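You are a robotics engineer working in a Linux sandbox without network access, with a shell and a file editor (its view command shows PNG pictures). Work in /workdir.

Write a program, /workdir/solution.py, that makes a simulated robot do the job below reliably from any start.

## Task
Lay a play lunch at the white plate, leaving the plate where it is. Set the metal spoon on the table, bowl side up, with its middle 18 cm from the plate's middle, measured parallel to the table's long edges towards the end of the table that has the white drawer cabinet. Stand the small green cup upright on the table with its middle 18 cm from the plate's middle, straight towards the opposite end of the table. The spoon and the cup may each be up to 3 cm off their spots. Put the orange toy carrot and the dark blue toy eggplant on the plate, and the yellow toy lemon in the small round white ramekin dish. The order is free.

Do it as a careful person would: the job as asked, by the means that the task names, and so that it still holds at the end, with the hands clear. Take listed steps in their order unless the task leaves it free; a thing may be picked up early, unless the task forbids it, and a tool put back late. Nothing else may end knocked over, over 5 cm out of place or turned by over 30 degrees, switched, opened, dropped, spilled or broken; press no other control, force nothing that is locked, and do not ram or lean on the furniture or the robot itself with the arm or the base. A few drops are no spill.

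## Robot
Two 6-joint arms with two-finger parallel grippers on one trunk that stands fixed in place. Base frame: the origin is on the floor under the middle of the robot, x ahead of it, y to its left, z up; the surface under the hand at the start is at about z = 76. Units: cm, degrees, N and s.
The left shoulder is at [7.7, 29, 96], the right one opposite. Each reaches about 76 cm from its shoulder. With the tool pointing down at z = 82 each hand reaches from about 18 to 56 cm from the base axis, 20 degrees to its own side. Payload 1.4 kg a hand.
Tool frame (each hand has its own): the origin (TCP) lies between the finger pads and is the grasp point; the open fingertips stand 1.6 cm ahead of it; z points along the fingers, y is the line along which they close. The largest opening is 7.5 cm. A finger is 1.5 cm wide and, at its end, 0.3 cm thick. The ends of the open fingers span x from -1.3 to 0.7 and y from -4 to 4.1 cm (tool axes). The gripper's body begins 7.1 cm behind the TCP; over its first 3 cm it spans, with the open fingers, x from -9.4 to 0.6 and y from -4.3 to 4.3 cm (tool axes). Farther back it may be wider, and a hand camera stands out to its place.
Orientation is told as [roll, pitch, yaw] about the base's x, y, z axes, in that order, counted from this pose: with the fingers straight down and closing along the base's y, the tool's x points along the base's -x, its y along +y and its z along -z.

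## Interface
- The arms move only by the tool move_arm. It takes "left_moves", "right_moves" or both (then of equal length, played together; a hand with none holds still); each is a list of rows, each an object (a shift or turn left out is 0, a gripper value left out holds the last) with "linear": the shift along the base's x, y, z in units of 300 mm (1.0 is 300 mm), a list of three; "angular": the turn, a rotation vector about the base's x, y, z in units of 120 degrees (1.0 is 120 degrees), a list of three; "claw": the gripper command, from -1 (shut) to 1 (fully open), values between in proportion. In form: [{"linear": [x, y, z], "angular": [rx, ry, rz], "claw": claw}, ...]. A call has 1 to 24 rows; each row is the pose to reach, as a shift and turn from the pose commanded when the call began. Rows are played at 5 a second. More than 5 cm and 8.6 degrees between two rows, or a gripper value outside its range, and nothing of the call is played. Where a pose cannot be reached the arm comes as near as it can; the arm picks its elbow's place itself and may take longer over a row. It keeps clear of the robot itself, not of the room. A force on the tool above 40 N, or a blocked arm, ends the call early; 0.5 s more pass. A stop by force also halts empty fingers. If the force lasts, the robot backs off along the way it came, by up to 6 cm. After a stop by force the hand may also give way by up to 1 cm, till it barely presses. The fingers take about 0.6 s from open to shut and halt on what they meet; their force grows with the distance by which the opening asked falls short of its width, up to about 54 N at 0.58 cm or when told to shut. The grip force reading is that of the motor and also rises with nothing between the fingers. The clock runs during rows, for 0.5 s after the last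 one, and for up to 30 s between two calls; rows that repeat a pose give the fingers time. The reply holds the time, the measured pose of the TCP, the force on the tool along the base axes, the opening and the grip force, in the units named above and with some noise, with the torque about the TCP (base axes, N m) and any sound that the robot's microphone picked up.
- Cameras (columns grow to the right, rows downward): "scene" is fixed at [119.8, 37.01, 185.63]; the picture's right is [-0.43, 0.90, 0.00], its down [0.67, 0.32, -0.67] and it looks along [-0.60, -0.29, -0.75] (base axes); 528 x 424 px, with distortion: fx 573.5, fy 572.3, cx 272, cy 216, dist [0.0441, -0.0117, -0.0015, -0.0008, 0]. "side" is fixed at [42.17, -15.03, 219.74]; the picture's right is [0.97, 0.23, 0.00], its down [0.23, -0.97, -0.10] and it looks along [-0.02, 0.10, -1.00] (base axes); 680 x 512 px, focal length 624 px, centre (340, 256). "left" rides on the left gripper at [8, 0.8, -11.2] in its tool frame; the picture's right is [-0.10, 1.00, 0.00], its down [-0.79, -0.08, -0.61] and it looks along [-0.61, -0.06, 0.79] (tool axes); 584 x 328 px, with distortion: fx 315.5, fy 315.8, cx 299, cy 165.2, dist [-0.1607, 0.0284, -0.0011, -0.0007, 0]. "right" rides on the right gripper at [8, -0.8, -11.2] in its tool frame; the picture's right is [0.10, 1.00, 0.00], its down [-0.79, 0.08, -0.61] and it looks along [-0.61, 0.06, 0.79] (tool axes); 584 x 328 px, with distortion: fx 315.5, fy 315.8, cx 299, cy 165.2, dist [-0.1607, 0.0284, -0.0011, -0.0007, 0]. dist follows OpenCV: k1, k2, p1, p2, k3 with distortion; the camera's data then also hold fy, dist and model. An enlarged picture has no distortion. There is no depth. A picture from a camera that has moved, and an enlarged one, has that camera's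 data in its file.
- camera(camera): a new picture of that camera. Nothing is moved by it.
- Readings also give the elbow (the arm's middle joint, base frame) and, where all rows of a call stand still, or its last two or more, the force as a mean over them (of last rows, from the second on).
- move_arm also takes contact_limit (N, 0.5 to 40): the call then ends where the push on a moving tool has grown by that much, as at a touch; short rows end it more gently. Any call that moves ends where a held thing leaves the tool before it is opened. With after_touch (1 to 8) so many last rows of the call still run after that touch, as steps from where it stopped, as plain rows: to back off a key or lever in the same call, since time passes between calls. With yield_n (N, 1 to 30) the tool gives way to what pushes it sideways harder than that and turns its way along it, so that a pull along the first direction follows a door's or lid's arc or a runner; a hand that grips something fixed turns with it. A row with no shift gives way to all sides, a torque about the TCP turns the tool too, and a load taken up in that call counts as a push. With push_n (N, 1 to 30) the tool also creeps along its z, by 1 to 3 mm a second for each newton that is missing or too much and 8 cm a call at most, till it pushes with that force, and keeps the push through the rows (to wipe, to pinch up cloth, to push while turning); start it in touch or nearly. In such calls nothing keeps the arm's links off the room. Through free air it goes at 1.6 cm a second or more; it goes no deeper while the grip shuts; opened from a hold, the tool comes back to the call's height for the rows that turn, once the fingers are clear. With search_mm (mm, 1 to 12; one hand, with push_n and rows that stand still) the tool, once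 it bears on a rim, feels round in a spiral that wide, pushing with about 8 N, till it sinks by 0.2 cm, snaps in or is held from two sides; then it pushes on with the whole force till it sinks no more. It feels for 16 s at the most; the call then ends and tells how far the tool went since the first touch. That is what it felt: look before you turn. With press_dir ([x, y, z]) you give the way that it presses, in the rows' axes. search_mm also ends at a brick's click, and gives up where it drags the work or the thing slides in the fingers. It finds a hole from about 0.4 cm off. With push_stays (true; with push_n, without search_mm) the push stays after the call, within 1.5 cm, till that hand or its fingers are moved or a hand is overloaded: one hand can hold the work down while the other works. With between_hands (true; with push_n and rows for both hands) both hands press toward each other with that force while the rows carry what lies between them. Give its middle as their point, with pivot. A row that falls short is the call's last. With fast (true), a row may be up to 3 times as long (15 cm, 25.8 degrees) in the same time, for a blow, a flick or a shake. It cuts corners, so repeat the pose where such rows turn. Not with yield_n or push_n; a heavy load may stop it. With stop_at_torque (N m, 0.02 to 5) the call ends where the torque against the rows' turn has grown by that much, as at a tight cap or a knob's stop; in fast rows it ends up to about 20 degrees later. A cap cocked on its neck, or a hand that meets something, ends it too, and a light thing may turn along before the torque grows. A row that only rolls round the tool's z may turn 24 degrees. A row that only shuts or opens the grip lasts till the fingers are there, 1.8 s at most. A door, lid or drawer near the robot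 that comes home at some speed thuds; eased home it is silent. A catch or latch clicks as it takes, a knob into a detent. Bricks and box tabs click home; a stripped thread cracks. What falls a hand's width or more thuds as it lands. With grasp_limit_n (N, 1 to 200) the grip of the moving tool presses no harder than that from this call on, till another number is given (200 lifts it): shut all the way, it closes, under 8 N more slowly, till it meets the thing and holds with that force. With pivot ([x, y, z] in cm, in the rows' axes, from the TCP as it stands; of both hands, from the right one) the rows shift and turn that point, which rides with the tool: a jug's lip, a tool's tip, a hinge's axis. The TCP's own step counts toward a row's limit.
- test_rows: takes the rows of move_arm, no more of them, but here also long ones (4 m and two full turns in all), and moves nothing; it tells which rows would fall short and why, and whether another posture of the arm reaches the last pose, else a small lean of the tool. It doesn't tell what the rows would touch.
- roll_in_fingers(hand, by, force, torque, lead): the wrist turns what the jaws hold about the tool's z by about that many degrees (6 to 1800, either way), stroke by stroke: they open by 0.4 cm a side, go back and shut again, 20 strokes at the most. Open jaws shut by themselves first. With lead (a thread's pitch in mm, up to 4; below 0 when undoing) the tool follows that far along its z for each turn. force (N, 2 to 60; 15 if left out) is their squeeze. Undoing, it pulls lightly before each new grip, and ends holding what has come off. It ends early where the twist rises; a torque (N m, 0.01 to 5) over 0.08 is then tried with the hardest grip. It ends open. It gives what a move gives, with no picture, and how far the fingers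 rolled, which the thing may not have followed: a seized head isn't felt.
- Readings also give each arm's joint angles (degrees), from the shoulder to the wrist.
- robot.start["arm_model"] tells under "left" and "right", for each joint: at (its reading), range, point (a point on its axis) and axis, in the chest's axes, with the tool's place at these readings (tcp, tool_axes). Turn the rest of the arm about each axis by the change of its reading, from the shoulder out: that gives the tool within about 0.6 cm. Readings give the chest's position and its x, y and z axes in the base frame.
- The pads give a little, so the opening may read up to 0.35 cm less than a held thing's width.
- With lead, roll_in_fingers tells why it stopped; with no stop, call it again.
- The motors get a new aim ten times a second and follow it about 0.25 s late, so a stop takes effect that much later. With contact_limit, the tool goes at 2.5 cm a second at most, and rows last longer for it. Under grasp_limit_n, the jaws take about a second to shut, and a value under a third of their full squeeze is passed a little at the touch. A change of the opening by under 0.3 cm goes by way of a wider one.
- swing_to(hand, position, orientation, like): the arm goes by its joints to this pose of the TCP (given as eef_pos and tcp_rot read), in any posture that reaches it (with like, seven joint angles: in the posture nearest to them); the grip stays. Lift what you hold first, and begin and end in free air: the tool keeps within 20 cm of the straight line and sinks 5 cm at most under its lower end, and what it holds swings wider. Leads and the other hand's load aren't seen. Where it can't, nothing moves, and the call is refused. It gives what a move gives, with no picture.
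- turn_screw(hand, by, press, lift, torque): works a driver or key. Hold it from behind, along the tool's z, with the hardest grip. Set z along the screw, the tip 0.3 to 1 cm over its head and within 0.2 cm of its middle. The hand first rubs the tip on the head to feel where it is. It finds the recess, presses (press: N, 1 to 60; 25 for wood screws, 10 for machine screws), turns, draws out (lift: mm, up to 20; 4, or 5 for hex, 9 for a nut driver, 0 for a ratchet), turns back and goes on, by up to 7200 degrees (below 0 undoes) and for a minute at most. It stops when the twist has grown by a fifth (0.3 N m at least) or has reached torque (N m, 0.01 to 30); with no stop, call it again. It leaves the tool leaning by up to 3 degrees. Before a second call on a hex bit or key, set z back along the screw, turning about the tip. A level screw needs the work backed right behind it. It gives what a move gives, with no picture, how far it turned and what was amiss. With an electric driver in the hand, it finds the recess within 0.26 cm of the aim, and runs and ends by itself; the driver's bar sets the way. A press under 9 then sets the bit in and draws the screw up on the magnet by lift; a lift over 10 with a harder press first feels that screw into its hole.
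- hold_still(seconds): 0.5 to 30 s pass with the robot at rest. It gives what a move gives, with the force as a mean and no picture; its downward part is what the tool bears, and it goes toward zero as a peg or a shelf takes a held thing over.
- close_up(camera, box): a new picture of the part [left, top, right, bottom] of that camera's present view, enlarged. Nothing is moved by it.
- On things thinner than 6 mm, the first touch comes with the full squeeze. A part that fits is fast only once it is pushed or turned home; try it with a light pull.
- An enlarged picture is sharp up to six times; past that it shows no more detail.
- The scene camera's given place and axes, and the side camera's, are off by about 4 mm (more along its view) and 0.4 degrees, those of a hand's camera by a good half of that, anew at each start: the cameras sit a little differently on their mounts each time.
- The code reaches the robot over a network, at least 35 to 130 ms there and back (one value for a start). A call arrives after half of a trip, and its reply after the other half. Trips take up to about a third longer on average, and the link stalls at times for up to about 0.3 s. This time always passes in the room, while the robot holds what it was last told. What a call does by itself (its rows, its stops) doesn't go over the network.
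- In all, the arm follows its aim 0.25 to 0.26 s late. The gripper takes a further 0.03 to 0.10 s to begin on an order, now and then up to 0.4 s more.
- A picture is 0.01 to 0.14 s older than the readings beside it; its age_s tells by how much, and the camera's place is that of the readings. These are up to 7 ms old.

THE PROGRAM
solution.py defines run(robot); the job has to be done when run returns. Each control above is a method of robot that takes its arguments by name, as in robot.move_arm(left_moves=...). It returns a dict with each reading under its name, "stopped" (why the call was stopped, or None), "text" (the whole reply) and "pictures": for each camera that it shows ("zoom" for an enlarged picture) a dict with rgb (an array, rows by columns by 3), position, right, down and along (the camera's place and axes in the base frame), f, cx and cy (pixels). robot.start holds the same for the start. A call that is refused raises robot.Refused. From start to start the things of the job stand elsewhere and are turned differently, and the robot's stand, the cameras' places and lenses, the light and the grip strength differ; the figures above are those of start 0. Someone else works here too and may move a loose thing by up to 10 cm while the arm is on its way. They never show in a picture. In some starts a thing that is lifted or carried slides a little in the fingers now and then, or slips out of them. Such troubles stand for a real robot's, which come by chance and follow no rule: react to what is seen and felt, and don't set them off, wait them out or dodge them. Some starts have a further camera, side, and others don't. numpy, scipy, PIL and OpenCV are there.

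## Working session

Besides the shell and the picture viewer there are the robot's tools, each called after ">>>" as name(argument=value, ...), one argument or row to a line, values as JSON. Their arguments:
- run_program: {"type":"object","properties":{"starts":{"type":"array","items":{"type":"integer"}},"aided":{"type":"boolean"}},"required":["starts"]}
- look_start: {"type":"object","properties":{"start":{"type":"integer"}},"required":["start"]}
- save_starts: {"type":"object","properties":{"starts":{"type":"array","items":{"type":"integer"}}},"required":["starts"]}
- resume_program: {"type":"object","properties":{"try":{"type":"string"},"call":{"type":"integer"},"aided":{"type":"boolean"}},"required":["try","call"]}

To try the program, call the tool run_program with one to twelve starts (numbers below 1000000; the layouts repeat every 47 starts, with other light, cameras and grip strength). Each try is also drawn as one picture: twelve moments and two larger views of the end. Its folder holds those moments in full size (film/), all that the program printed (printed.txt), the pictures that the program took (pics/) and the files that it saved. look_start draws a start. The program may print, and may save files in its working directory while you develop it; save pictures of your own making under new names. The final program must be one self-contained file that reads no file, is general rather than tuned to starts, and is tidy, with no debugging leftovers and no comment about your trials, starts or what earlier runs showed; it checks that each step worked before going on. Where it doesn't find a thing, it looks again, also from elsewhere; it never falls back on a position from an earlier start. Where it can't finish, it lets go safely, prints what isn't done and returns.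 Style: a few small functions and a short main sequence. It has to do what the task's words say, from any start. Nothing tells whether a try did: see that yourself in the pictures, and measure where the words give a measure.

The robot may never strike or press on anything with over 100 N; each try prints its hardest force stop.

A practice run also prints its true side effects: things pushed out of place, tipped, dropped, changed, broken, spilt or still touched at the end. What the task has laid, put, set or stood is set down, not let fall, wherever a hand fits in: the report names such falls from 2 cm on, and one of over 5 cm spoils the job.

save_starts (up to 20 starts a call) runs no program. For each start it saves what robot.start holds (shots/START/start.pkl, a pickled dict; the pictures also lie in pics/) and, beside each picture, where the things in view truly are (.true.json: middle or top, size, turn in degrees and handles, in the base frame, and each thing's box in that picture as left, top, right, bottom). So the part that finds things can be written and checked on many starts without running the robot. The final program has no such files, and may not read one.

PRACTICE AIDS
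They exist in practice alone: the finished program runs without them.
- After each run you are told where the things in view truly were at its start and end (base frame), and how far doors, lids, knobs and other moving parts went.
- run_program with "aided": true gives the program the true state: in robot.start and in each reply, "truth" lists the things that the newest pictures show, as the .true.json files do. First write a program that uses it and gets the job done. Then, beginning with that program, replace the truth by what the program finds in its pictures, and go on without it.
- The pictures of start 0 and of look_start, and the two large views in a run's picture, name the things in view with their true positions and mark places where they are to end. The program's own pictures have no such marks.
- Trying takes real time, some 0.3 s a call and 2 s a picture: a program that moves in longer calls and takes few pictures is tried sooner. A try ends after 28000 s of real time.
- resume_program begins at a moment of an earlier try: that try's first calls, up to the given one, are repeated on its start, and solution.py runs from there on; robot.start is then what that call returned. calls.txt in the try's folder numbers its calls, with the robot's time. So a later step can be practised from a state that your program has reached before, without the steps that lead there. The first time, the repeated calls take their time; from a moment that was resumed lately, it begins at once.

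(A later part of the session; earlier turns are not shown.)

View /workdir/dev/s1.png

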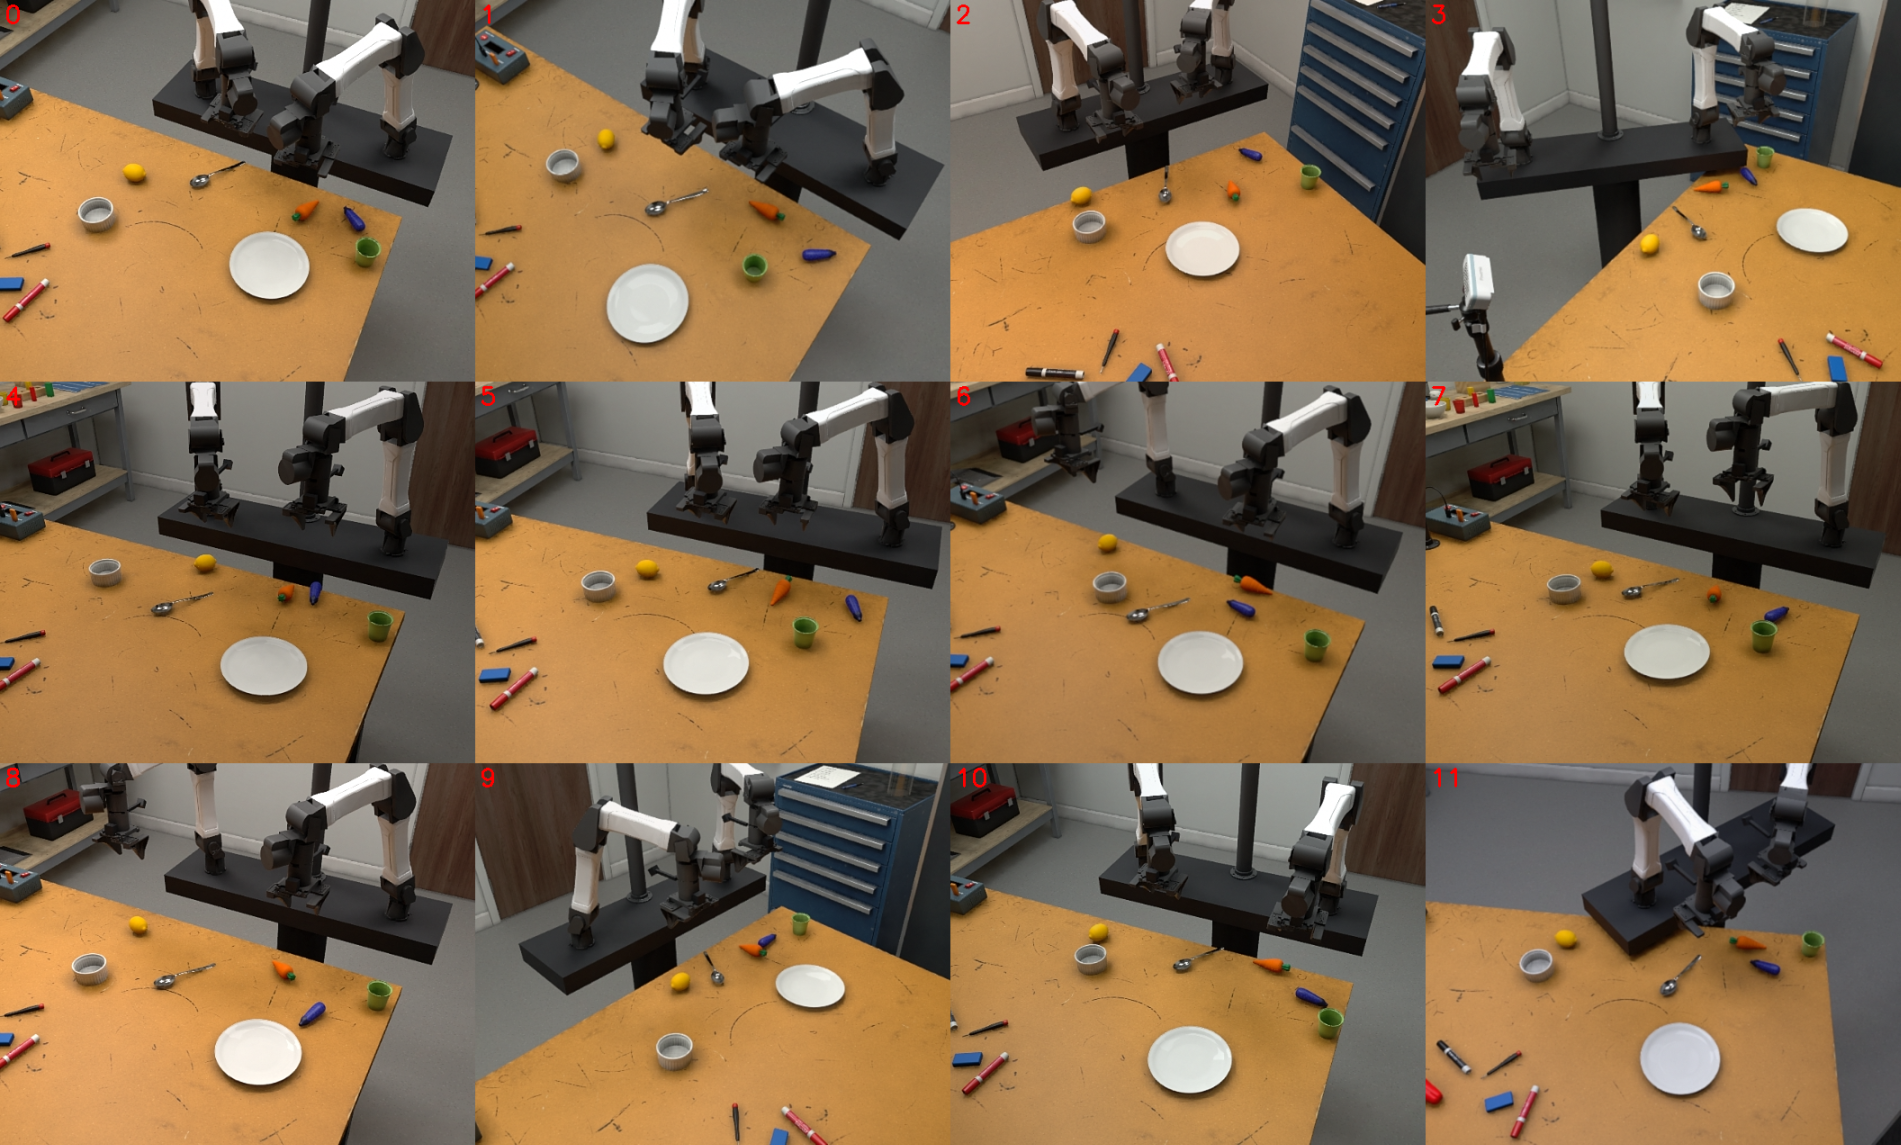

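View /workdir/dev/d1.png

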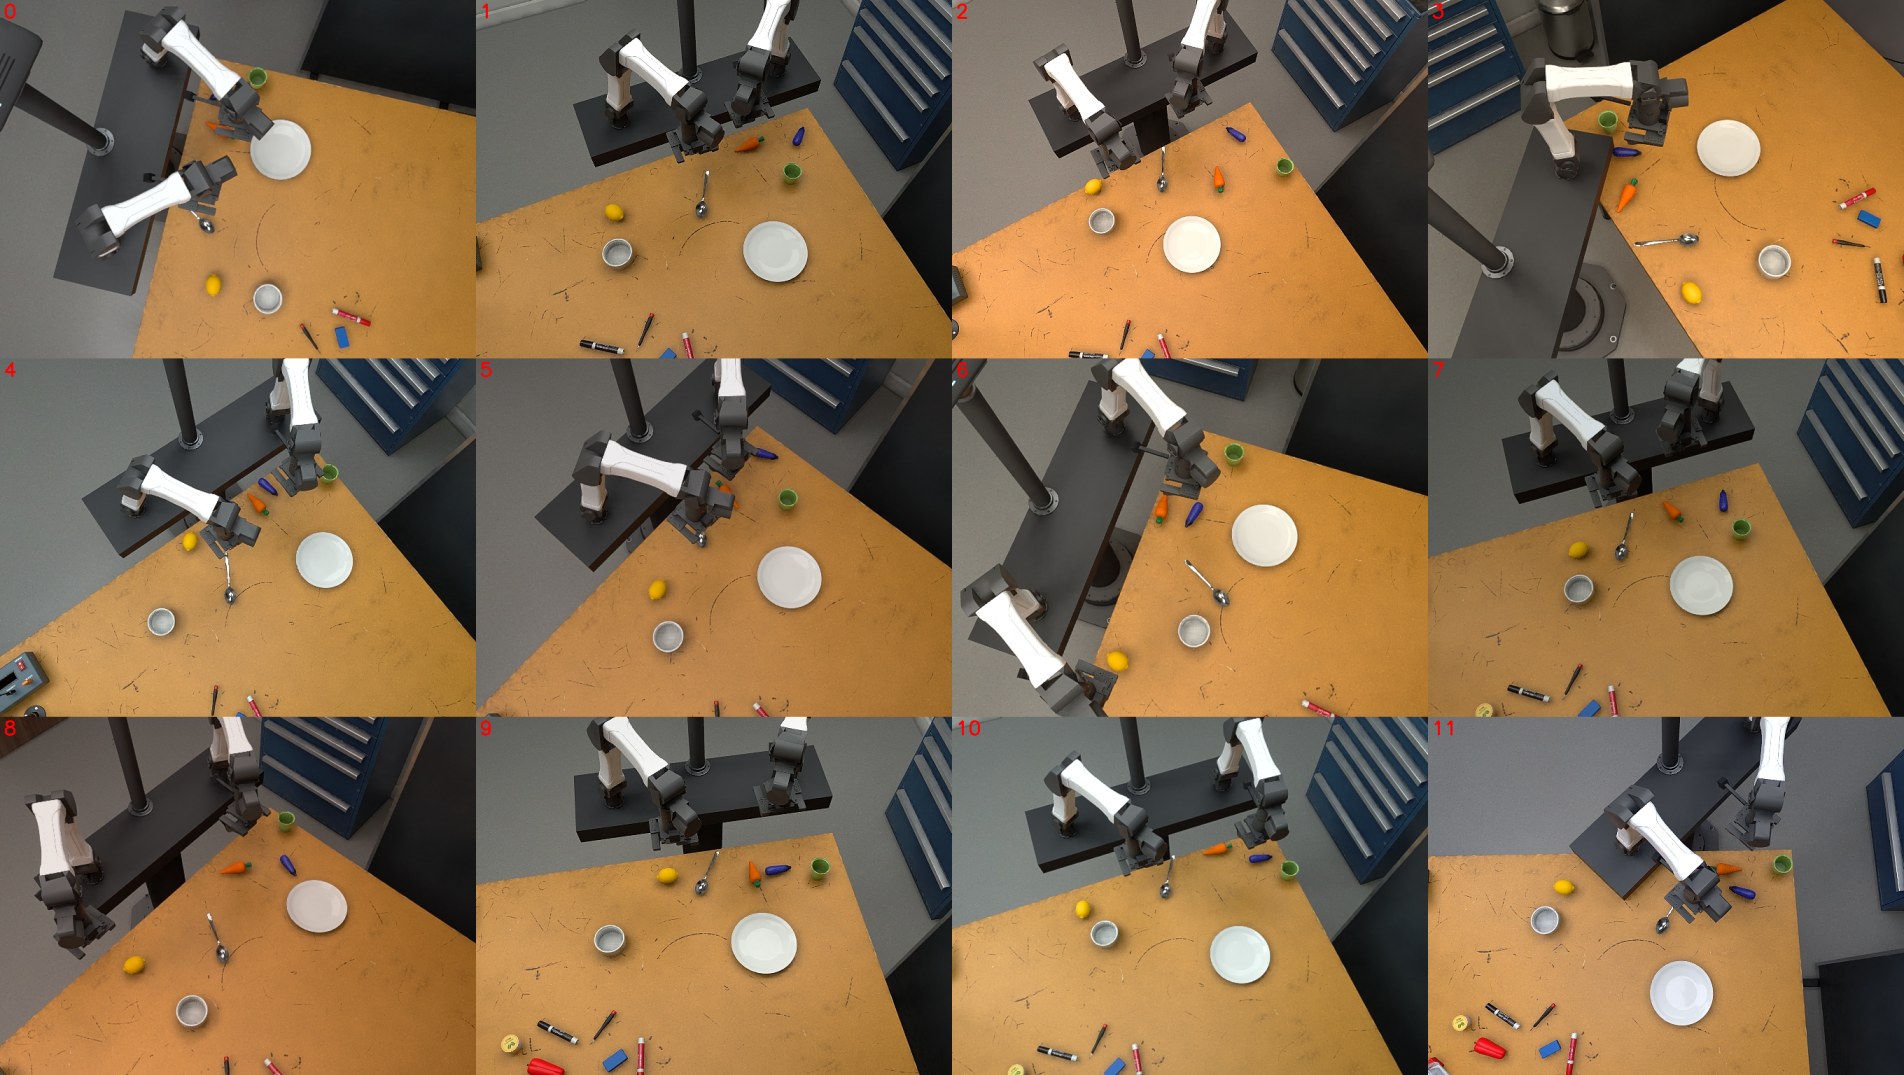

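```bash
cd /workdir; cat > dev/common.py <<'E'
import json,pickle,os,numpy as np
def load(s):
    d=pickle.load(open(f'/workdir/shots/{s}/start.pkl','rb'))
    T={}
    for c in d['pictures']:
        for t in json.load(open(f'/workdir/shots/{s}/pics/000_{c}.true.json'))['things']: T[t['name']]=t
    return d,T
def starts():
    return sorted(int(s) for s in os.listdir('/workdir/shots'))
E
cd dev; python3 - <<'E'
from common import *
names=set()
for s in starts():
    d,T=load(s)
    names|=set(T)
    print(s,len(d['pictures']),d['pictures']['scene']['position'].round(), np.round(d['left_eef_pos']),np.round(d['left_tcp_rot']),np.round(d['right_eef_pos']),np.round(d['right_tcp_rot']))
    print('   ',' | '.join(f"{n.split()[-1]} {t.get('centre',t.get('top',[0,0]))[:2]} {t.get('yaw')}" for n,t in sorted(T.items())))
print(names)
for s in starts():
    d,T=load(s)
    for n,t in T.items():
        if 'yaw' not in t or n not in ('spoon','work table','small play cup','toy carrot','side plate','toy eggplant','toy lemon','ramekin'): print(s,t)
E
```

```text
0 4 [120.  37. 186.] [31. 12. 98.] [-1. -1. -0.] [26. -8. 98.] [ 0. -0.  0.]
    ramekin [57.1, -35.5] 142.0 | plate [50.9, 11.9] -90.0 | cup [38.2, 32.8] 3.0 | spoon [27.5, -14.7] -30.0 | carrot [30.0, 13.8] -17.0 | eggplant [27.1, 26.2] 48.0 | lemon [39.6, -35.5] -78.0 | table [80.0, -25.0] -90.0
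1 4 [ 92.  40. 196.] [27.  6. 98.] [ 0. -0.  0.] [ 30. -13.  98.] [ 0. -0.  0.]
    ramekin [49.0, -45.2] -69.0 | plate [66.5, 0.1] -90.0 | cup [44.8, 17.0] -137.0 | spoon [38.7, -12.5] -30.0 | carrot [27.3, 9.6] 89.0 | eggplant [30.6, 28.1] -48.0 | lemon [34.7, -42.2] -148.0 | table [80.0, -25.0] -90.0
2 4 [150. -66. 182.] [27.  5. 98.] [ 0. -0. -0.] [ 33. -26.  98.] [0. 0. 0.]
    ramekin [45.9, -39.6] 46.0 | plate [68.0, -16.0] -90.0 | cup [60.6, 27.1] 134.0 | spoon [37.9, -11.4] -30.0 | carrot [51.9, 4.5] -24.0 | eggplant [39.2, 19.8] 20.0 | lemon [32.2, -36.9] -77.0 | table [90.0, -30.0] -90.0
3 4 [156. -14. 173.] [ 25.  39. 101.] [0. 0. 0.] [ 32. -35.  98.] [-0.  0. -0.]
    ramekin [68.9, 16.6] -59.0 | plate [51.3, 50.8] -45.0 | cup [12.4, 51.2] 172.0 | spoon [38.0, 17.3] 15.0 | carrot [23.5, 28.7] 73.0 | eggplant [20.2, 43.1] -169.0 | lemon [47.7, 3.8] 140.0 | table [81.3, 46.0] -45.0
4 4 [139.  50. 158.] [ 30.  16. 101.] [-0.  0.  0.] [ 31. -12.  98.] [0. 0. 0.]
    ramekin [42.2, -44.4] -74.0 | plate [57.4, 13.5] -90.0 | cup [33.7, 34.0] -98.0 | spoon [42.8, -17.5] -30.0 | carrot [27.0, 6.8] 3.0 | eggplant [24.2, 13.9] -167.0 | lemon [24.5, -21.1] 135.0 | table [80.0, -25.0] -90.0
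5 4 [142.  31. 165.] [27.  6. 98.] [ 1.  0. -0.] [ 30. -15.  98.] [ 0. -0.  0.]
    ramekin [47.2, -42.3] -50.0 | plate [62.6, -3.8] -90.0 | cup [46.2, 15.4] -54.0 | spoon [27.9, -9.5] -30.0 | carrot [29.8, 4.8] 170.0 | eggplant [29.6, 25.1] -152.0 | lemon [34.7, -34.0] 103.0 | table [80.0, -30.0] -90.0
6 4 [135.  54. 167.] [30. 13. 98.] [-0.  0. -0.] [ 27. -44.  98.] [-1.  0. -0.]
    stick [38.9, -82.9] -90.0 | ramekin [49.0, -21.2] 106.0 | switch [32.9, -82.9] None | plate [60.2, 13.4] -90.0 | cup [43.6, 35.5] 138.0 | spoon [47.9, -6.0] -30.0 | carrot [27.6, 12.1] -82.0 | eggplant [37.5, 12.9] 77.0 | lemon [31.3, -35.6] 167.0 | table [85.0, -20.0] -90.0
7 4 [147.  49. 154.] [ 25.  10. 103.] [-0. -0. -0.] [ 31. -13.  98.] [ 1. -0.  0.]
    ramekin [52.9, -31.2] -176.0 | plate [63.0, 5.7] -90.0 | cup [49.8, 24.5] -76.0 | spoon [38.2, -12.1] -30.0 | carrot [34.5, 5.8] 16.0 | eggplant [36.1, 24.1] -21.0 | lemon [39.1, -28.2] 104.0 | table [85.0, -20.0] -90.0
8 4 [139.  47. 167.] [32. 11. 98.] [-0.  0. -0.] [ 27. -46.  98.] [-1.  0. -0.]
    stick [38.9, -87.9] -90.0 | ramekin [59.2, -39.1] 54.0 | switch [32.9, -87.9] None | plate [64.4, 14.0] -90.0 | cup [35.2, 33.7] 122.0 | spoon [47.3, -16.3] -30.0 | carrot [34.4, 7.1] 52.0 | eggplant [47.4, 20.6] 162.0 | lemon [35.6, -40.5] 70.0 | table [85.0, -25.0] -90.0
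9 4 [125. -93. 173.] [ 28.  17. 103.] [-0.  0.  0.] [ 31. -13.  98.] [-0. -0.  0.]
    ramekin [53.6, -36.0] 113.0 | plate [61.6, 9.8] -90.0 | cup [40.4, 32.9] -34.0 | spoon [33.5, -2.7] -30.0 | carrot [37.1, 12.0] 0.0 | eggplant [36.8, 20.3] -85.0 | lemon [33.7, -16.1] -89.0 | table [85.0, -20.0] -90.0
10 4 [140.  44. 175.] [36. 27. 98.] [-0. -0.  0.] [ 32. -11.  98.] [1. 0. 0.]
    ramekin [46.5, -28.6] -44.0 | plate [68.2, 11.7] -90.0 | cup [46.1, 40.0] 28.0 | spoon [31.5, -0.9] -30.0 | carrot [27.7, 19.8] 83.0 | eggplant [36.5, 33.7] -99.0 | lemon [34.5, -33.4] -20.0 | table [85.0, -20.0] -90.0
11 4 [ 98. -92. 194.] [27. -5. 98.] [-0. -1. -0.] [ 29. -31.  98.] [ 0. -1.  1.]
    ramekin [2.6, -65.5] -172.0 | plate [49.9, -51.5] -135.0 | cup [45.4, 1.3] -41.0 | spoon [29.0, -34.1] -75.0 | carrot [32.8, -11.8] -133.0 | eggplant [41.9, -13.8] 23.0 | lemon [-1.6, -53.8] -141.0 | table [42.4, -77.8] -135.0
12 4 [ 110. -125.  158.] [27.  3. 98.] [-0. -0. -0.] [ 33. -22.  98.] [-0. -0. -0.]
    ramekin [36.1, -33.0] 99.0 | plate [53.9, -6.3] -90.0 | cup [44.1, 19.0] 83.0 | spoon [26.2, -16.4] -30.0 | carrot [24.0, 0.4] -92.0 | eggplant [36.5, -1.2] 109.0 | lemon [24.9, -39.7] -95.0 | table [80.0, -30.0] -90.0
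13 4 [119.  51. 183.] [31. 12. 98.] [-0.  0. -0.] [ 31. -12.  98.] [ 0. -0.  0.]
    ramekin [44.8, -37.3] -167.0 | plate [60.1, 13.9] -90.0 | cup [50.8, 37.6] -163.0 | spoon [44.5, -16.4] -30.0 | carrot [33.5, 2.0] -85.0 | eggplant [34.0, 26.8] 89.0 | lemon [28.5, -32.2] -106.0 | table [85.0, -20.0] -90.0
14 4 [143. -85. 170.] [29. 16. 98.] [-1. -0. -0.] [ 28. -44.  97.] [-1.  0. -0.]
    ramekin [54.5, -37.2] -62.0 | plate [70.3, 18.4] -90.0 | cup [44.4, 35.8] 101.0 | spoon [39.8, -7.1] -30.0 | carrot [33.8, 9.4] 61.0 | eggplant [44.2, 25.9] -164.0 | lemon [40.7, -22.7] -28.0 | table [90.0, -20.0] -90.0
15 4 [143. -94. 210.] [33. 21. 98.] [ 0.  1. -0.] [ 27. -45.  97.] [-1.  0. -0.]
    stick [33.9, -87.9] -90.0 | ramekin [57.0, -36.7] 84.0 | switch [27.9, -87.9] None | plate [54.5, 13.8] -90.0 | cup [43.1, 29.2] -110.0 | spoon [29.1, -14.0] -30.0 | carrot [31.0, 8.4] 77.0 | eggplant [25.4, 25.6] 10.0 | lemon [24.2, -37.0] -66.0 | table [80.0, -25.0] -90.0
16 4 [148. -28. 187.] [ 26.   8. 102.] [-0. -0. -0.] [ 25. -47. 102.] [-1.  0. -0.]
    ramekin [51.2, -38.2] 61.0 | plate [56.6, 5.4] -90.0 | cup [40.8, 32.7] -117.0 | spoon [44.3, -16.8] -30.0 | carrot [37.0, 0.3] -74.0 | eggplant [45.1, 20.8] 178.0 | lemon [27.6, -36.9] 43.0 | table [85.0, -25.0] -90.0
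17 4 [121. -89. 184.] [31. 11. 98.] [-0. -0. -0.] [ 33. -21.  98.] [0. 0. 0.]
    ramekin [46.4, -30.2] 165.0 | plate [67.0, -6.0] -90.0 | cup [51.4, 26.3] 97.0 | spoon [32.5, -16.1] -30.0 | carrot [38.7, 3.6] -161.0 | eggplant [48.1, 14.9] 99.0 | lemon [34.2, -36.1] -98.0 | table [85.0, -25.0] -90.0
18 4 [105.  49. 189.] [ 25.  10. 101.] [-1.  0. -0.] [ 30. -14.  98.] [0. 0. 0.]
    ramekin [47.0, -39.7] 109.0 | plate [68.5, 6.7] -90.0 | cup [45.8, 32.8] -168.0 | spoon [43.1, -8.5] -30.0 | carrot [33.8, 5.2] -116.0 | eggplant [30.6, 24.5] -59.0 | lemon [42.8, -25.4] -153.0 | table [85.0, -25.0] -90.0
19 4 [ 138. -100.  170.] [ 26.   9. 102.] [ 0. -0. -0.] [ 30. -14.  98.] [0. 0. 0.]
    ramekin [62.0, -45.3] -87.0 | plate [67.3, 0.4] -90.0 | cup [54.0, 18.7] -159.0 | spoon [41.6, -8.9] -30.0 | carrot [44.9, 5.2] 167.0 | eggplant [35.1, 15.0] -64.0 | lemon [43.6, -39.3] -27.0 | table [90.0, -30.0] -90.0
20 4 [127. -99. 176.] [31. 12. 98.] [-0. -0. -0.] [ 24. -48.  97.] [-1.  0. -0.]
    ramekin [52.1, -33.6] -108.0 | plate [75.5, -2.4] -90.0 | cup [38.3, 26.9] -138.0 | spoon [50.1, -17.9] -30.0 | carrot [34.4, 0.5] -161.0 | eggplant [43.3, 9.7] -38.0 | lemon [39.4, -30.2] 122.0 | table [90.0, -25.0] -90.0
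21 4 [142.  22. 177.] [31. 13. 97.] [-1. -0. -0.] [26. -7. 97.] [ 0. -0.  0.]
    ramekin [49.8, -35.0] 98.0 | plate [57.2, 18.8] -90.0 | cup [49.8, 36.4] -64.0 | spoon [27.6, -10.2] -30.0 | carrot [32.6, 17.5] 173.0 | eggplant [23.7, 25.2] -171.0 | lemon [38.7, -30.1] -64.0 | table [80.0, -20.0] -90.0
22 4 [130. -47. 199.] [29. 15. 98.] [ 1.  0. -0.] [ 34. -20.  98.] [-0. -0. -0.]
    ramekin [57.8, -44.3] 111.0 | plate [71.0, 1.3] -90.0 | cup [52.5, 35.2] 164.0 | spoon [33.5, -4.7] -30.0 | carrot [29.9, 8.8] 156.0 | eggplant [30.0, 28.0] 155.0 | lemon [41.0, -34.0] 165.0 | table [85.0, -25.0] -90.0
23 4 [ 134. -107.  156.] [27.  6. 98.] [-0. -0. -0.] [ 30. -14.  98.] [0. 0. 0.]
    ramekin [53.1, -41.4] -94.0 | plate [63.8, -5.9] -90.0 | cup [47.0, 29.5] -137.0 | spoon [31.5, -12.5] -30.0 | carrot [30.6, 4.7] -110.0 | eggplant [29.0, 25.0] -121.0 | lemon [37.8, -36.7] -147.0 | table [85.0, -25.0] -90.0
24 4 [137. -51. 189.] [31. 12. 98.] [-0.  0. -0.] [ 31. -11.  98.] [ 1. -0.  0.]
    ramekin [44.4, -32.1] -86.0 | plate [67.6, 1.5] -90.0 | cup [57.5, 26.2] 140.0 | spoon [33.4, -10.7] -30.0 | carrot [42.4, 10.0] -54.0 | eggplant [33.9, 30.6] 119.0 | lemon [29.9, -27.9] 138.0 | table [85.0, -20.0] -90.0
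25 4 [133. -38. 197.] [30. 15. 98.] [-0.  0. -0.] [ 31. -12.  98.] [ 0. -0.  0.]
    ramekin [62.3, -32.5] 30.0 | plate [66.8, 7.3] -90.0 | cup [59.5, 30.5] -155.0 | spoon [37.2, -16.8] -30.0 | carrot [31.6, -0.6] 55.0 | eggplant [33.0, 17.0] -47.0 | lemon [38.7, -30.6] 179.0 | table [85.0, -25.0] -90.0
26 4 [128.  31. 187.] [29. 16. 98.] [-0.  0.  0.] [27. -6. 98.] [ 0. -0.  0.]
    ramekin [44.5, -37.1] 65.0 | plate [57.4, 18.3] -90.0 | cup [35.8, 38.5] -174.0 | spoon [32.8, -5.7] -30.0 | carrot [27.7, 9.1] -123.0 | eggplant [40.8, 20.1] -167.0 | lemon [28.6, -32.4] 170.0 | table [80.0, -20.0] -90.0
27 4 [115.  54. 172.] [32. 11. 98.] [ 0. -0. -0.] [ 31. -13.  98.] [-0. -0.  0.]
    ramekin [46.4, -21.6] 176.0 | plate [62.8, -5.5] -90.0 | cup [52.0, 25.9] -161.0 | spoon [30.4, -8.2] -30.0 | carrot [28.3, 9.0] -13.0 | eggplant [39.6, 25.6] 175.0 | lemon [32.1, -35.0] 36.0 | table [80.0, -25.0] -90.0
28 4 [140.  24. 179.] [31. 11. 98.] [ 0. -0. -0.] [ 25. -48. 101.] [-0.  0. -0.]
    ramekin [52.2, -34.9] -63.0 | plate [58.4, 3.0] -90.0 | cup [45.8, 27.9] -128.0 | spoon [45.4, -15.0] -30.0 | carrot [34.1, 7.5] -39.0 | eggplant [37.4, 19.6] 82.0 | lemon [30.4, -39.0] -36.0 | table [85.0, -30.0] -90.0
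29 4 [127.  49. 172.] [31. 11. 98.] [-0.  0. -0.] [ 25. -47. 100.] [-0. -0.  0.]
    ramekin [54.0, -40.2] 170.0 | plate [65.7, 6.6] -90.0 | cup [56.5, 29.7] 88.0 | spoon [48.3, -19.5] -30.0 | carrot [28.4, -5.8] 115.0 | eggplant [35.9, 22.0] -58.0 | lemon [29.1, -30.0] -166.0 | table [85.0, -30.0] -90.0
30 4 [ 140. -100.  157.] [ 26.   8. 102.] [-0.  0. -0.] [ 30. -15.  98.] [0. 0. 0.]
    ramekin [46.6, -33.9] 175.0 | plate [56.1, 7.6] -90.0 | cup [47.2, 31.2] -98.0 | spoon [38.3, -19.7] -30.0 | carrot [29.5, -0.4] 93.0 | eggplant [42.0, 14.7] -79.0 | lemon [34.9, -33.7] -155.0 | table [85.0, -25.0] -90.0
31 4 [150. -38. 182.] [32. 10. 98.] [ 0. -0.  0.] [ 32. -23. 102.] [ 0. -0. -0.]
    ramekin [57.8, -43.2] -89.0 | plate [61.3, -7.0] -90.0 | cup [49.7, 16.8] -49.0 | spoon [35.3, -16.7] -30.0 | carrot [30.5, 4.9] 23.0 | eggplant [38.9, 27.8] 51.0 | lemon [32.2, -36.4] 16.0 | table [85.0, -25.0] -90.0
32 4 [138. -72. 179.] [31. 11. 98.] [-0.  0. -0.] [ 25. -10. 102.] [ 0. -0.  0.]
    ramekin [55.3, -40.8] -84.0 | plate [67.2, -0.4] -90.0 | cup [49.7, 23.6] -167.0 | spoon [36.2, -1.0] -30.0 | carrot [38.1, 13.3] 73.0 | eggplant [29.4, 33.0] 136.0 | lemon [31.9, -36.7] 54.0 | table [85.0, -20.0] -90.0
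33 4 [139. -44. 193.] [27.  5. 98.] [ 0. -0. -0.] [ 32. -24. 101.] [ 0. -0.  0.]
    ramekin [58.6, -42.9] -2.0 | plate [69.5, -6.3] -90.0 | cup [44.0, 17.9] 86.0 | spoon [32.6, -24.9] -30.0 | carrot [34.0, 8.2] 100.0 | eggplant [34.5, 25.5] -118.0 | lemon [37.9, -46.5] -56.0 | table [85.0, -30.0] -90.0
{'memory stick', 'toy eggplant', 'toy carrot', 'side plate', 'ramekin', 'small play cup', 'recorder power switch', 'spoon', 'work table', 'toy lemon'}
6 {'name': 'recorder power switch', 'centre': [32.9, -82.9, 82.4], 'handles': [[33.7, -82.9, 83.0]], 'moves': 'turns', 'axis': [0.0, 1.0, 0.0], 'pivot': [32.9, -82.9, 82.4], 'now': -11.0, 'shut_open': [-11.0, 11.0]}
6 {'name': 'memory stick', 'centre': [38.9, -82.9, 83.9], 'size': [1.9, 1.0, 5.0], 'yaw': -90.0, 'tilt': 0, 'foot_top_z': [81.4, 86.4]}
8 {'name': 'recorder power switch', 'centre': [32.9, -87.9, 82.4], 'handles': [[33.7, -87.9, 83.0]], 'moves': 'turns', 'axis': [0.0, 1.0, 0.0], 'pivot': [32.9, -87.9, 82.4], 'now': -11.0, 'shut_open': [-11.0, 11.0]}
8 {'name': 'memory stick', 'centre': [38.9, -87.9, 83.9], 'size': [1.9, 1.0, 5.0], 'yaw': -90.0, 'tilt': 0, 'foot_top_z': [81.4, 86.4]}
15 {'name': 'recorder power switch', 'centre': [27.9, -87.9, 82.4], 'handles': [[28.7, -87.9, 83.0]], 'moves': 'turns', 'axis': [0.0, 1.0, 0.0], 'pivot': [27.9, -87.9, 82.4], 'now': -11.0, 'shut_open': [-11.0, 11.0], 'box': [35, 498, 48, 512]}
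15 {'name': 'memory stick', 'centre': [33.9, -87.9, 83.9], 'size': [1.9, 1.0, 5.0], 'yaw': -90.0, 'tilt': 0, 'foot_top_z': [81.4, 86.4]}
```

```bash
cd /workdir/dev; python3 - <<'E'
from common import *
import collections
S=collections.defaultdict(set)
for s in starts():
    d,T=load(s)
    for n,t in T.items():
        S[n].add((tuple(t.get('size',())),tuple(t.get('foot_top_z',())),t.get('tilt')))
for n in S: print(n,S[n])
for s in starts()[:12]:
    d,T=load(s)
    print(s,[(c,p['rgb'].shape[:2],p['f'],np.round(p.get('dist',[0])[0],2)) for c,p in d['pictures'].items()], d['pictures']['side']['position'].round())
E
cat > /workdir/solution.py <<'E'
import numpy as np, pickle
def run(robot):
    s=robot.start
    cam=s['pictures']['scene']
    def proj(c,p):
        d=np.array(p)-c['position']; z=d@c['along']
        return c['cx']+c['f']*(d@c['right'])/z, c['cy']+c['f']*(d@c['down'])/z
    out=[]
    for t in s['truth'] if isinstance(s['truth'],list) else s['truth']['things']:
        print(t)
    L=[(38.2,32.8,79),(30,13.8,78),(27.5,-14.7,77),(57.1,-35.5,78),(39.6,-35.5,78),(50.9,11.9,77)]
    for p in L:
        u,v=proj(cam,p)
        r=robot.close_up(camera='scene',box=[int(u-55),int(v-44),int(u+55),int(v+44)])
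        out.append(r)
    print(r['text']); print({k:v for k,v in r['pictures']['zoom'].items() if k!='rgb'}, r['pictures']['zoom']['rgb'].shape)
    r=robot.close_up(camera='side',box=[190,200,350,330])
    n=12
    r=robot.move_arm(right_moves=[{'linear':[10/30*k/n,-20/30*k/n,10/30*k/n],'angular':[0,0,-80/120*k/n]} for k in range(1,n+1)])
    print(r['text'], list(r['pictures']))
    r=robot.camera(camera='right')
    a=np.radians(-80); ax=np.array([-np.sin(a),np.cos(a),0])
    r=robot.move_arm(right_moves=[{'angular':list(-ax*40/120*k/n)} for k in range(1,n+1)])
    print(r['text'], list(r['pictures']))
    r=robot.camera(camera='right')
    r=robot.camera(camera='scene')
    r=robot.test_rows(left_moves=[{'linear':[40/30,0,-0.5]}])
    print(r)
E
```

```text
spoon {((18.9, 3.9, 1.8), (76.0, 77.8), 0)}
work table {((116.0, 60.0), (), None)}
small play cup {((6.2, 6.0, 6.0), (76.0, 82.0), 0)}
toy carrot {((11.4, 4.0, 4.0), (76.0, 80.0), 0)}
side plate {((20.0, 19.7, 2.0), (76.0, 78.0), 0)}
toy eggplant {((9.1, 3.2, 3.1), (76.0, 79.1), 0)}
toy lemon {((7.0, 5.1, 5.1), (76.0, 81.1), 0)}
ramekin {((9.0, 8.8, 4.6), (76.0, 80.6), 0)}
recorder power switch {((), (), None)}
memory stick {((1.9, 1.0, 5.0), (81.4, 86.4), 0)}
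0 [('scene', (424, 528), 573.5, np.float64(0.04)), ('right', (328, 584), 315.5, np.float64(-0.16)), ('left', (328, 584), 315.5, np.float64(-0.16)), ('side', (512, 680), 624.2, np.int64(0))] [ 42. -15. 220.]
1 [('scene', (424, 528), 557.0, np.float64(0.04)), ('right', (328, 584), 315.5, np.float64(-0.16)), ('left', (328, 584), 315.5, np.float64(-0.16)), ('side', (512, 680), 636.7, np.int64(0))] [105. -37. 209.]
2 [('scene', (424, 528), 573.5, np.float64(0.04)), ('right', (328, 584), 315.5, np.float64(-0.16)), ('left', (328, 584), 315.5, np.float64(-0.16)), ('side', (512, 680), 580.4, np.int64(0))] [ 91. -30. 218.]
3 [('scene', (424, 528), 573.5, np.float64(0.04)), ('right', (328, 584), 315.5, np.float64(-0.16)), ('left', (328, 584), 315.5, np.float64(-0.16)), ('side', (512, 680), 703.4, np.int64(0))] [ 46. -24. 215.]
4 [('scene', (424, 528), 573.5, np.float64(0.04)), ('right', (328, 584), 315.5, np.float64(-0.16)), ('left', (328, 584), 315.5, np.float64(-0.16)), ('side', (512, 680), 597.6, np.int64(0))] [ 63. -29. 222.]
5 [('scene', (424, 528), 573.5, np.float64(0.04)), ('right', (328, 584), 315.5, np.float64(-0.16)), ('left', (328, 584), 315.5, np.float64(-0.16)), ('side', (512, 680), 658.0, np.int64(0))] [ 69. -47. 218.]
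6 [('scene', (424, 528), 573.5, np.float64(0.04)), ('right', (328, 584), 315.5, np.float64(-0.16)), ('left', (328, 584), 315.5, np.float64(-0.16)), ('side', (512, 680), 703.4, np.int64(0))] [ 54. -39. 220.]
7 [('scene', (424, 528), 573.5, np.float64(0.04)), ('right', (328, 584), 315.5, np.float64(-0.16)), ('left', (328, 584), 315.5, np.float64(-0.16)), ('side', (512, 680), 640.2, np.int64(0))] [106. -21. 211.]
8 [('scene', (424, 528), 573.5, np.float64(0.04)), ('right', (328, 584), 315.5, np.float64(-0.16)), ('left', (328, 584), 315.5, np.float64(-0.16)), ('side', (512, 680), 657.7, np.int64(0))] [ 95. -61. 210.]
9 [('scene', (424, 528), 573.5, np.float64(0.04)), ('right', (328, 584), 315.5, np.float64(-0.16)), ('left', (328, 584), 315.5, np.float64(-0.16)), ('side', (512, 680), 662.1, np.int64(0))] [112. -14. 208.]
10 [('scene', (424, 528), 573.5, np.float64(0.04)), ('right', (328, 584), 315.5, np.float64(-0.16)), ('left', (328, 584), 315.5, np.float64(-0.16)), ('side', (512, 680), 610.3, np.int64(0))] [104. -19. 215.]
11 [('scene', (424, 528), 573.5, np.float64(0.04)), ('right', (328, 584), 315.5, np.float64(-0.16)), ('left', (328, 584), 315.5, np.float64(-0.16)), ('side', (512, 680), 627.3, np.int64(0))] [ 45. -54. 220.]
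```

>>> run_program(
  starts=[0],
  aided=true,
)

```text
start 0: the program ran to its end; ended at 4 s after 13 calls; force stops 0; side effects: none; picture: runs/003_start0/film.png
truly, at the start (base frame, cm): spoon middle [27.5, -14.7, 76.9], turned -30.0 degrees; work table top [80.0, -25.0, 76.0], turned -90.0 degrees; small play cup middle [38.2, 32.8, 79.0], turned 3.0 degrees; toy carrot middle [30.0, 13.8, 78.0], turned -17.0 degrees; side plate middle [50.9, 11.9, 77.0], turned -90.0 degrees; toy eggplant middle [27.1, 26.2, 77.6], turned 48.0 degrees; toy lemon middle [39.6, -35.5, 78.5], turned -78.0 degrees; ramekin middle [57.1, -35.5, 78.3], turned 142.0 degrees
truly, at the end (base frame, cm): spoon middle [27.5, -14.7, 76.9], turned -30.0 degrees; work table top [80.0, -25.0, 76.0], turned -90.0 degrees; small play cup middle [38.2, 32.8, 79.0], turned 3.0 degrees; toy carrot middle [30.0, 13.8, 78.0], turned -17.0 degrees; side plate middle [50.9, 11.9, 77.0], turned -90.0 degrees; toy eggplant middle [27.1, 26.2, 77.6], turned 48.0 degrees; toy lemon middle [39.6, -35.5, 78.5], turned -78.0 degrees; ramekin middle [57.1, -35.5, 78.3], turned 142.0 degrees
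ht joints allow a turn about the tool's z of: [50.0, -20.0]
chest position: [-0.01, 0.01, 96.01]
chest axes: [[1.0, 0.0, 0.0], [0.0, 1.0, 0.0], [0.0, 0.0, 1.0]] []
time_s: 3.9
left_eef_pos: [30.96, 12.45, 97.89]
left_tcp_rot: [-1.0, -0.7, -0.1]
left_ft_force: [-0.4, 0.1, -0.6]
left_moment: [0.01, 0.0, 0.02]
left_grip_width: 7.48
left_finger_force: 0.3
left_joint angles: [30.6, 14.4, 0.0, 88.5, 76.1, 89.5, 30.5]
left_elbow: [13.35, 25.55, 121.41]
right_eef_pos: [32.27, -19.25, 102.87]
right_tcp_rot: [-1.4, -3.0, -46.5]
right_ft_force: [1.1, -1.4, -0.6]
right_moment: [0.03, -0.03, 0.05]
right_grip_width: 7.51
right_finger_force: 0.1
right_joint angles: [16.3, 7.4, 0.0, 85.1, 87.3, 93.3, 62.8]
right_elbow: [11.32, -28.44, 122.04]
right hand out of reach, approached as far as the arm can: row 2 (row 2: joint 4 at its end (1 is at the shoulder); short by 0.2 cm and 3.0 degrees)
right joints allow a turn about the tool's z of: [50.0, -20.0]
chest position: [-0.01, 0.01, 96.01]
chest axes: [[1.0, 0.0, 0.0], [0.0, 1.0, 0.0], [0.0, 0.0, 1.0]] []
{'stopped': None, 'text': 'left hand would fall short: row 1 (row 1: joint 4 at its end (1 is at the shoulder); short by 24.5 cm and 0.0 degrees; no clear posture reaches the last pose from here)', 'left hand would fall short': 'row 1 (row 1: joint 4 at its end (1 is at the shoulder); short by 24.5 cm and 0.0 degrees; no clear posture reaches the last pose from here)', 'truth': [{'name': 'spoon', 'centre': [27.5, -14.7, 76.9], 'size': [18.9, 3.9, 1.8], 'yaw': -30.0, 'tilt': 0, 'foot_top_z': [76.0, 77.8], 'handles': [[25.2, -13.4, 76.8]]}, {'name': 'work table', 'top': [80.0, -25.0, 76.0], 'size': [116.0, 60.0], 'yaw': -90.0}, {'name': 'small play cup', 'centre': [38.2, 32.8, 79.0], 'size': [6.2, 6.0, 6.0], 'yaw': 3.0, 'tilt': 0, 'foot_top_z':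 [76.0, 82.0]}, {'name': 'toy carrot', 'centre': [30.0, 13.8, 78.0], 'size': [11.4, 4.0, 4.0], 'yaw': -17.0, 'tilt': 0, 'foot_top_z': [76.0, 80.0]}, {'name': 'side plate', 'centre': [50.9, 11.9, 77.0], 'size': [20.0, 19.7, 2.0], 'yaw': -90.0, 'tilt': 0, 'foot_top_z': [76.0, 78.0]}, {'name': 'toy eggplant', 'centre': [27.1, 26.2, 77.6], 'size': [9.1, 3.2, 3.1], 'yaw': 48.0, 'tilt': 0, 'foot_top_z': [76.0, 79.1]}, {'name': 'toy lemon', 'centre': [39.6, -35.5, 78.5], 'size': [7.0, 5.1, 5.1], 'yaw': -78.0, 'tilt': 0, 'foot_top_z': [76.0, 81.1]}, {'name': 'ramekin', 'centre': [57.1, -35.5, 78.3], 'size': [9.0, 8.8, 4.6], 'yaw': 142.0, 'tilt': 0, 'foot_top_z': [76.0, 80.6]}], 'pictures': {}}
```

```bash
cd /workdir; ls runs runs/003_start0 runs/003_start0/pics runs/003_start0/film; cat runs/003_start0/calls.txt; sed -n 9,60p runs/003_start0/printed.txt | cut -c1-400
cat > dev/tile.py <<'E'
import sys,numpy as np,cv2
from PIL import Image
def tile(ims,out,cols=3,scale=1.0):
    ims=[np.array(Image.open(i).convert('RGB')) if isinstance(i,str) else i for i in ims]
    H=max(i.shape[0] for i in ims);W=max(i.shape[1] for i in ims)
    rows=(len(ims)+cols-1)//cols
    S=np.zeros((rows*H,cols*W,3),np.uint8)
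    for k,i in enumerate(ims): S[k//cols*H:k//cols*H+i.shape[0],k%cols*W:k%cols*W+i.shape[1]]=i
    if scale!=1: S=cv2.resize(S,None,fx=scale,fy=scale,interpolation=cv2.INTER_AREA)
    Image.fromarray(S).save(out)
if __name__=='__main__':
    tile(sys.argv[4:],sys.argv[1],int(sys.argv[2]),float(sys.argv[3]))
E
python3 dev/tile.py dev/t.png 4 0.7 $(ls runs/003_start0/pics/*.png | grep -v 000_)
```

```text
runs:
003_start0

runs/003_start0:
calls.txt
film
film.png
pics
printed.txt
solution.py

runs/003_start0/film:
00_0s.png
01_0s.png
02_0s.png
03_4s.png
04_4s.png
05_4s.png
06_4s.png
07_4s.png
08_4s.png
09_4s.png
10_4s.png
11_4s.png

runs/003_start0/pics:
000_left.json
000_left.png
000_right.json
000_right.png
000_scene.json
000_scene.png
000_side.json
000_side.png
001_zoom.json
001_zoom.png
002_zoom.json
002_zoom.png
003_zoom.json
003_zoom.png
004_zoom.json
004_zoom.png
005_zoom.json
005_zoom.png
006_zoom.json
006_zoom.png
007_zoom.json
007_zoom.png
009_right.json
009_right.png
011_right.json
011_right.png
012_scene.json
012_scene.png
1 0.1 s close_up
2 0.3 s close_up
3 0.3 s close_up
4 0.4 s close_up
5 0.5 s close_up
6 0.6 s close_up
7 0.6 s close_up
8 2.8 s move_arm
9 2.9 s camera
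10 3.9 s move_arm
11 3.9 s camera
12 4.0 s camera
13 4.1 s test_rows
4.80 times; it has an f, cx and cy of its own
{'position': array([119.8 ,  37.01, 185.63]), 'right': array([-0.4319,  0.9019,  0.    ]), 'down': array([ 0.6729,  0.3223, -0.6659]), 'along': array([-0.6006, -0.2876, -0.7461]), 'f': 2754.3, 'cx': 115.2, 'cy': -167.4, 'age_s': 0.05} (425, 528, 3)
time_s: 2.8
left_eef_pos: [30.96, 12.45, 97.89]
left_tcp_rot: [-1.0, -0.7, -0.1]
left_ft_force: [-0.6, 0.0, -0.4]
left_moment: [-0.02, 0.02, 0.0]
left_grip_width: 7.48
left_finger_force: 0.0
left_joint angles: [30.6, 14.4, 0.0, 88.5, 76.1, 89.5, 30.5]
left_elbow: [13.35, 25.55, 121.41]
right_eef_pos: [32.23, -19.22, 102.99]
right_tcp_rot: [-0.2, -0.6, -46.3]
right_ft_force: [-0.6, 0.7, -1.4]
right_moment: [0.02, -0.04, 0.04]
right_grip_width: 7.51
right_finger_force: 0.0
right_joint angles: [14.9, 7.5, 0.0, 85.1, 87.3, 90.6, 61.2]
right_elbow: [11.44, -28.59, 122.25]
right hand out of reach, approached as far as the arm can: row 8 (row 8: joint 4 at its end (1 is at the shoulder); short by 2.1 cm and 7.0 degrees)
right joints allow a turn about the tool's z of: [50.0, -20.0]
chest position: [-0.01, 0.01, 96.01]
chest axes: [[1.0, 0.0, 0.0], [0.0, 1.0, 0.0], [0.0, 0.0, 1.0]] []
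time_s: 3.9
left_eef_pos: [30.96, 12.45, 97.89]
left_tcp_rot: [-1.0, -0.7, -0.1]
left_ft_force: [-0.4, 0.1, -0.6]
left_moment: [0.01, 0.0, 0.02]
left_grip_width: 7.48
left_finger_force: 0.3
left_joint angles: [30.6, 14.4, 0.0, 88.5, 76.1, 89.5, 30.5]
left_elbow: [13.35, 25.55, 121.41]
right_eef_pos: [32.27, -19.25, 102.87]
right_tcp_rot: [-1.4, -3.0, -46.5]
right_ft_force: [1.1, -1.4, -0.6]
right_moment: [0.03, -0.03, 0.05]
right_grip_width: 7.51
right_finger_force: 0.1
right_joint angles: [16.3, 7.4, 0.0, 85.1, 87.3, 93.3, 62.8]
right_elbow: [11.32, -28.44, 122.04]
right hand out of reach, approached as far as the arm can: row 2 (row 2: joint 4 at its end (1 is at the shoulder); short by 0.2 cm and 3.0 degrees)
right joints allow a turn about the tool's z of: [50.0, -20.0]
chest position: [-0.01, 0.01, 96.01]
chest axes: [[1.0, 0.0, 0.0], [0.0, 1.0, 0.0], [0.0, 0.0, 1.0]] []
{'stopped': None, 'text': 'left hand would fall short: row 1 (row 1: joint 4 at its end (1 is at the shoulder); short by 24.5 cm and 0.0 degrees; no clear posture reaches the last pose from here)', 'left hand would fall short': 'row 1 (row 1: joint 4 at its end (1 is at the shoulder); short by 24.5 cm and 0.0 degrees; no clear posture reaches the last pose from here)', 'truth': [{'name': 'spoon', 
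```

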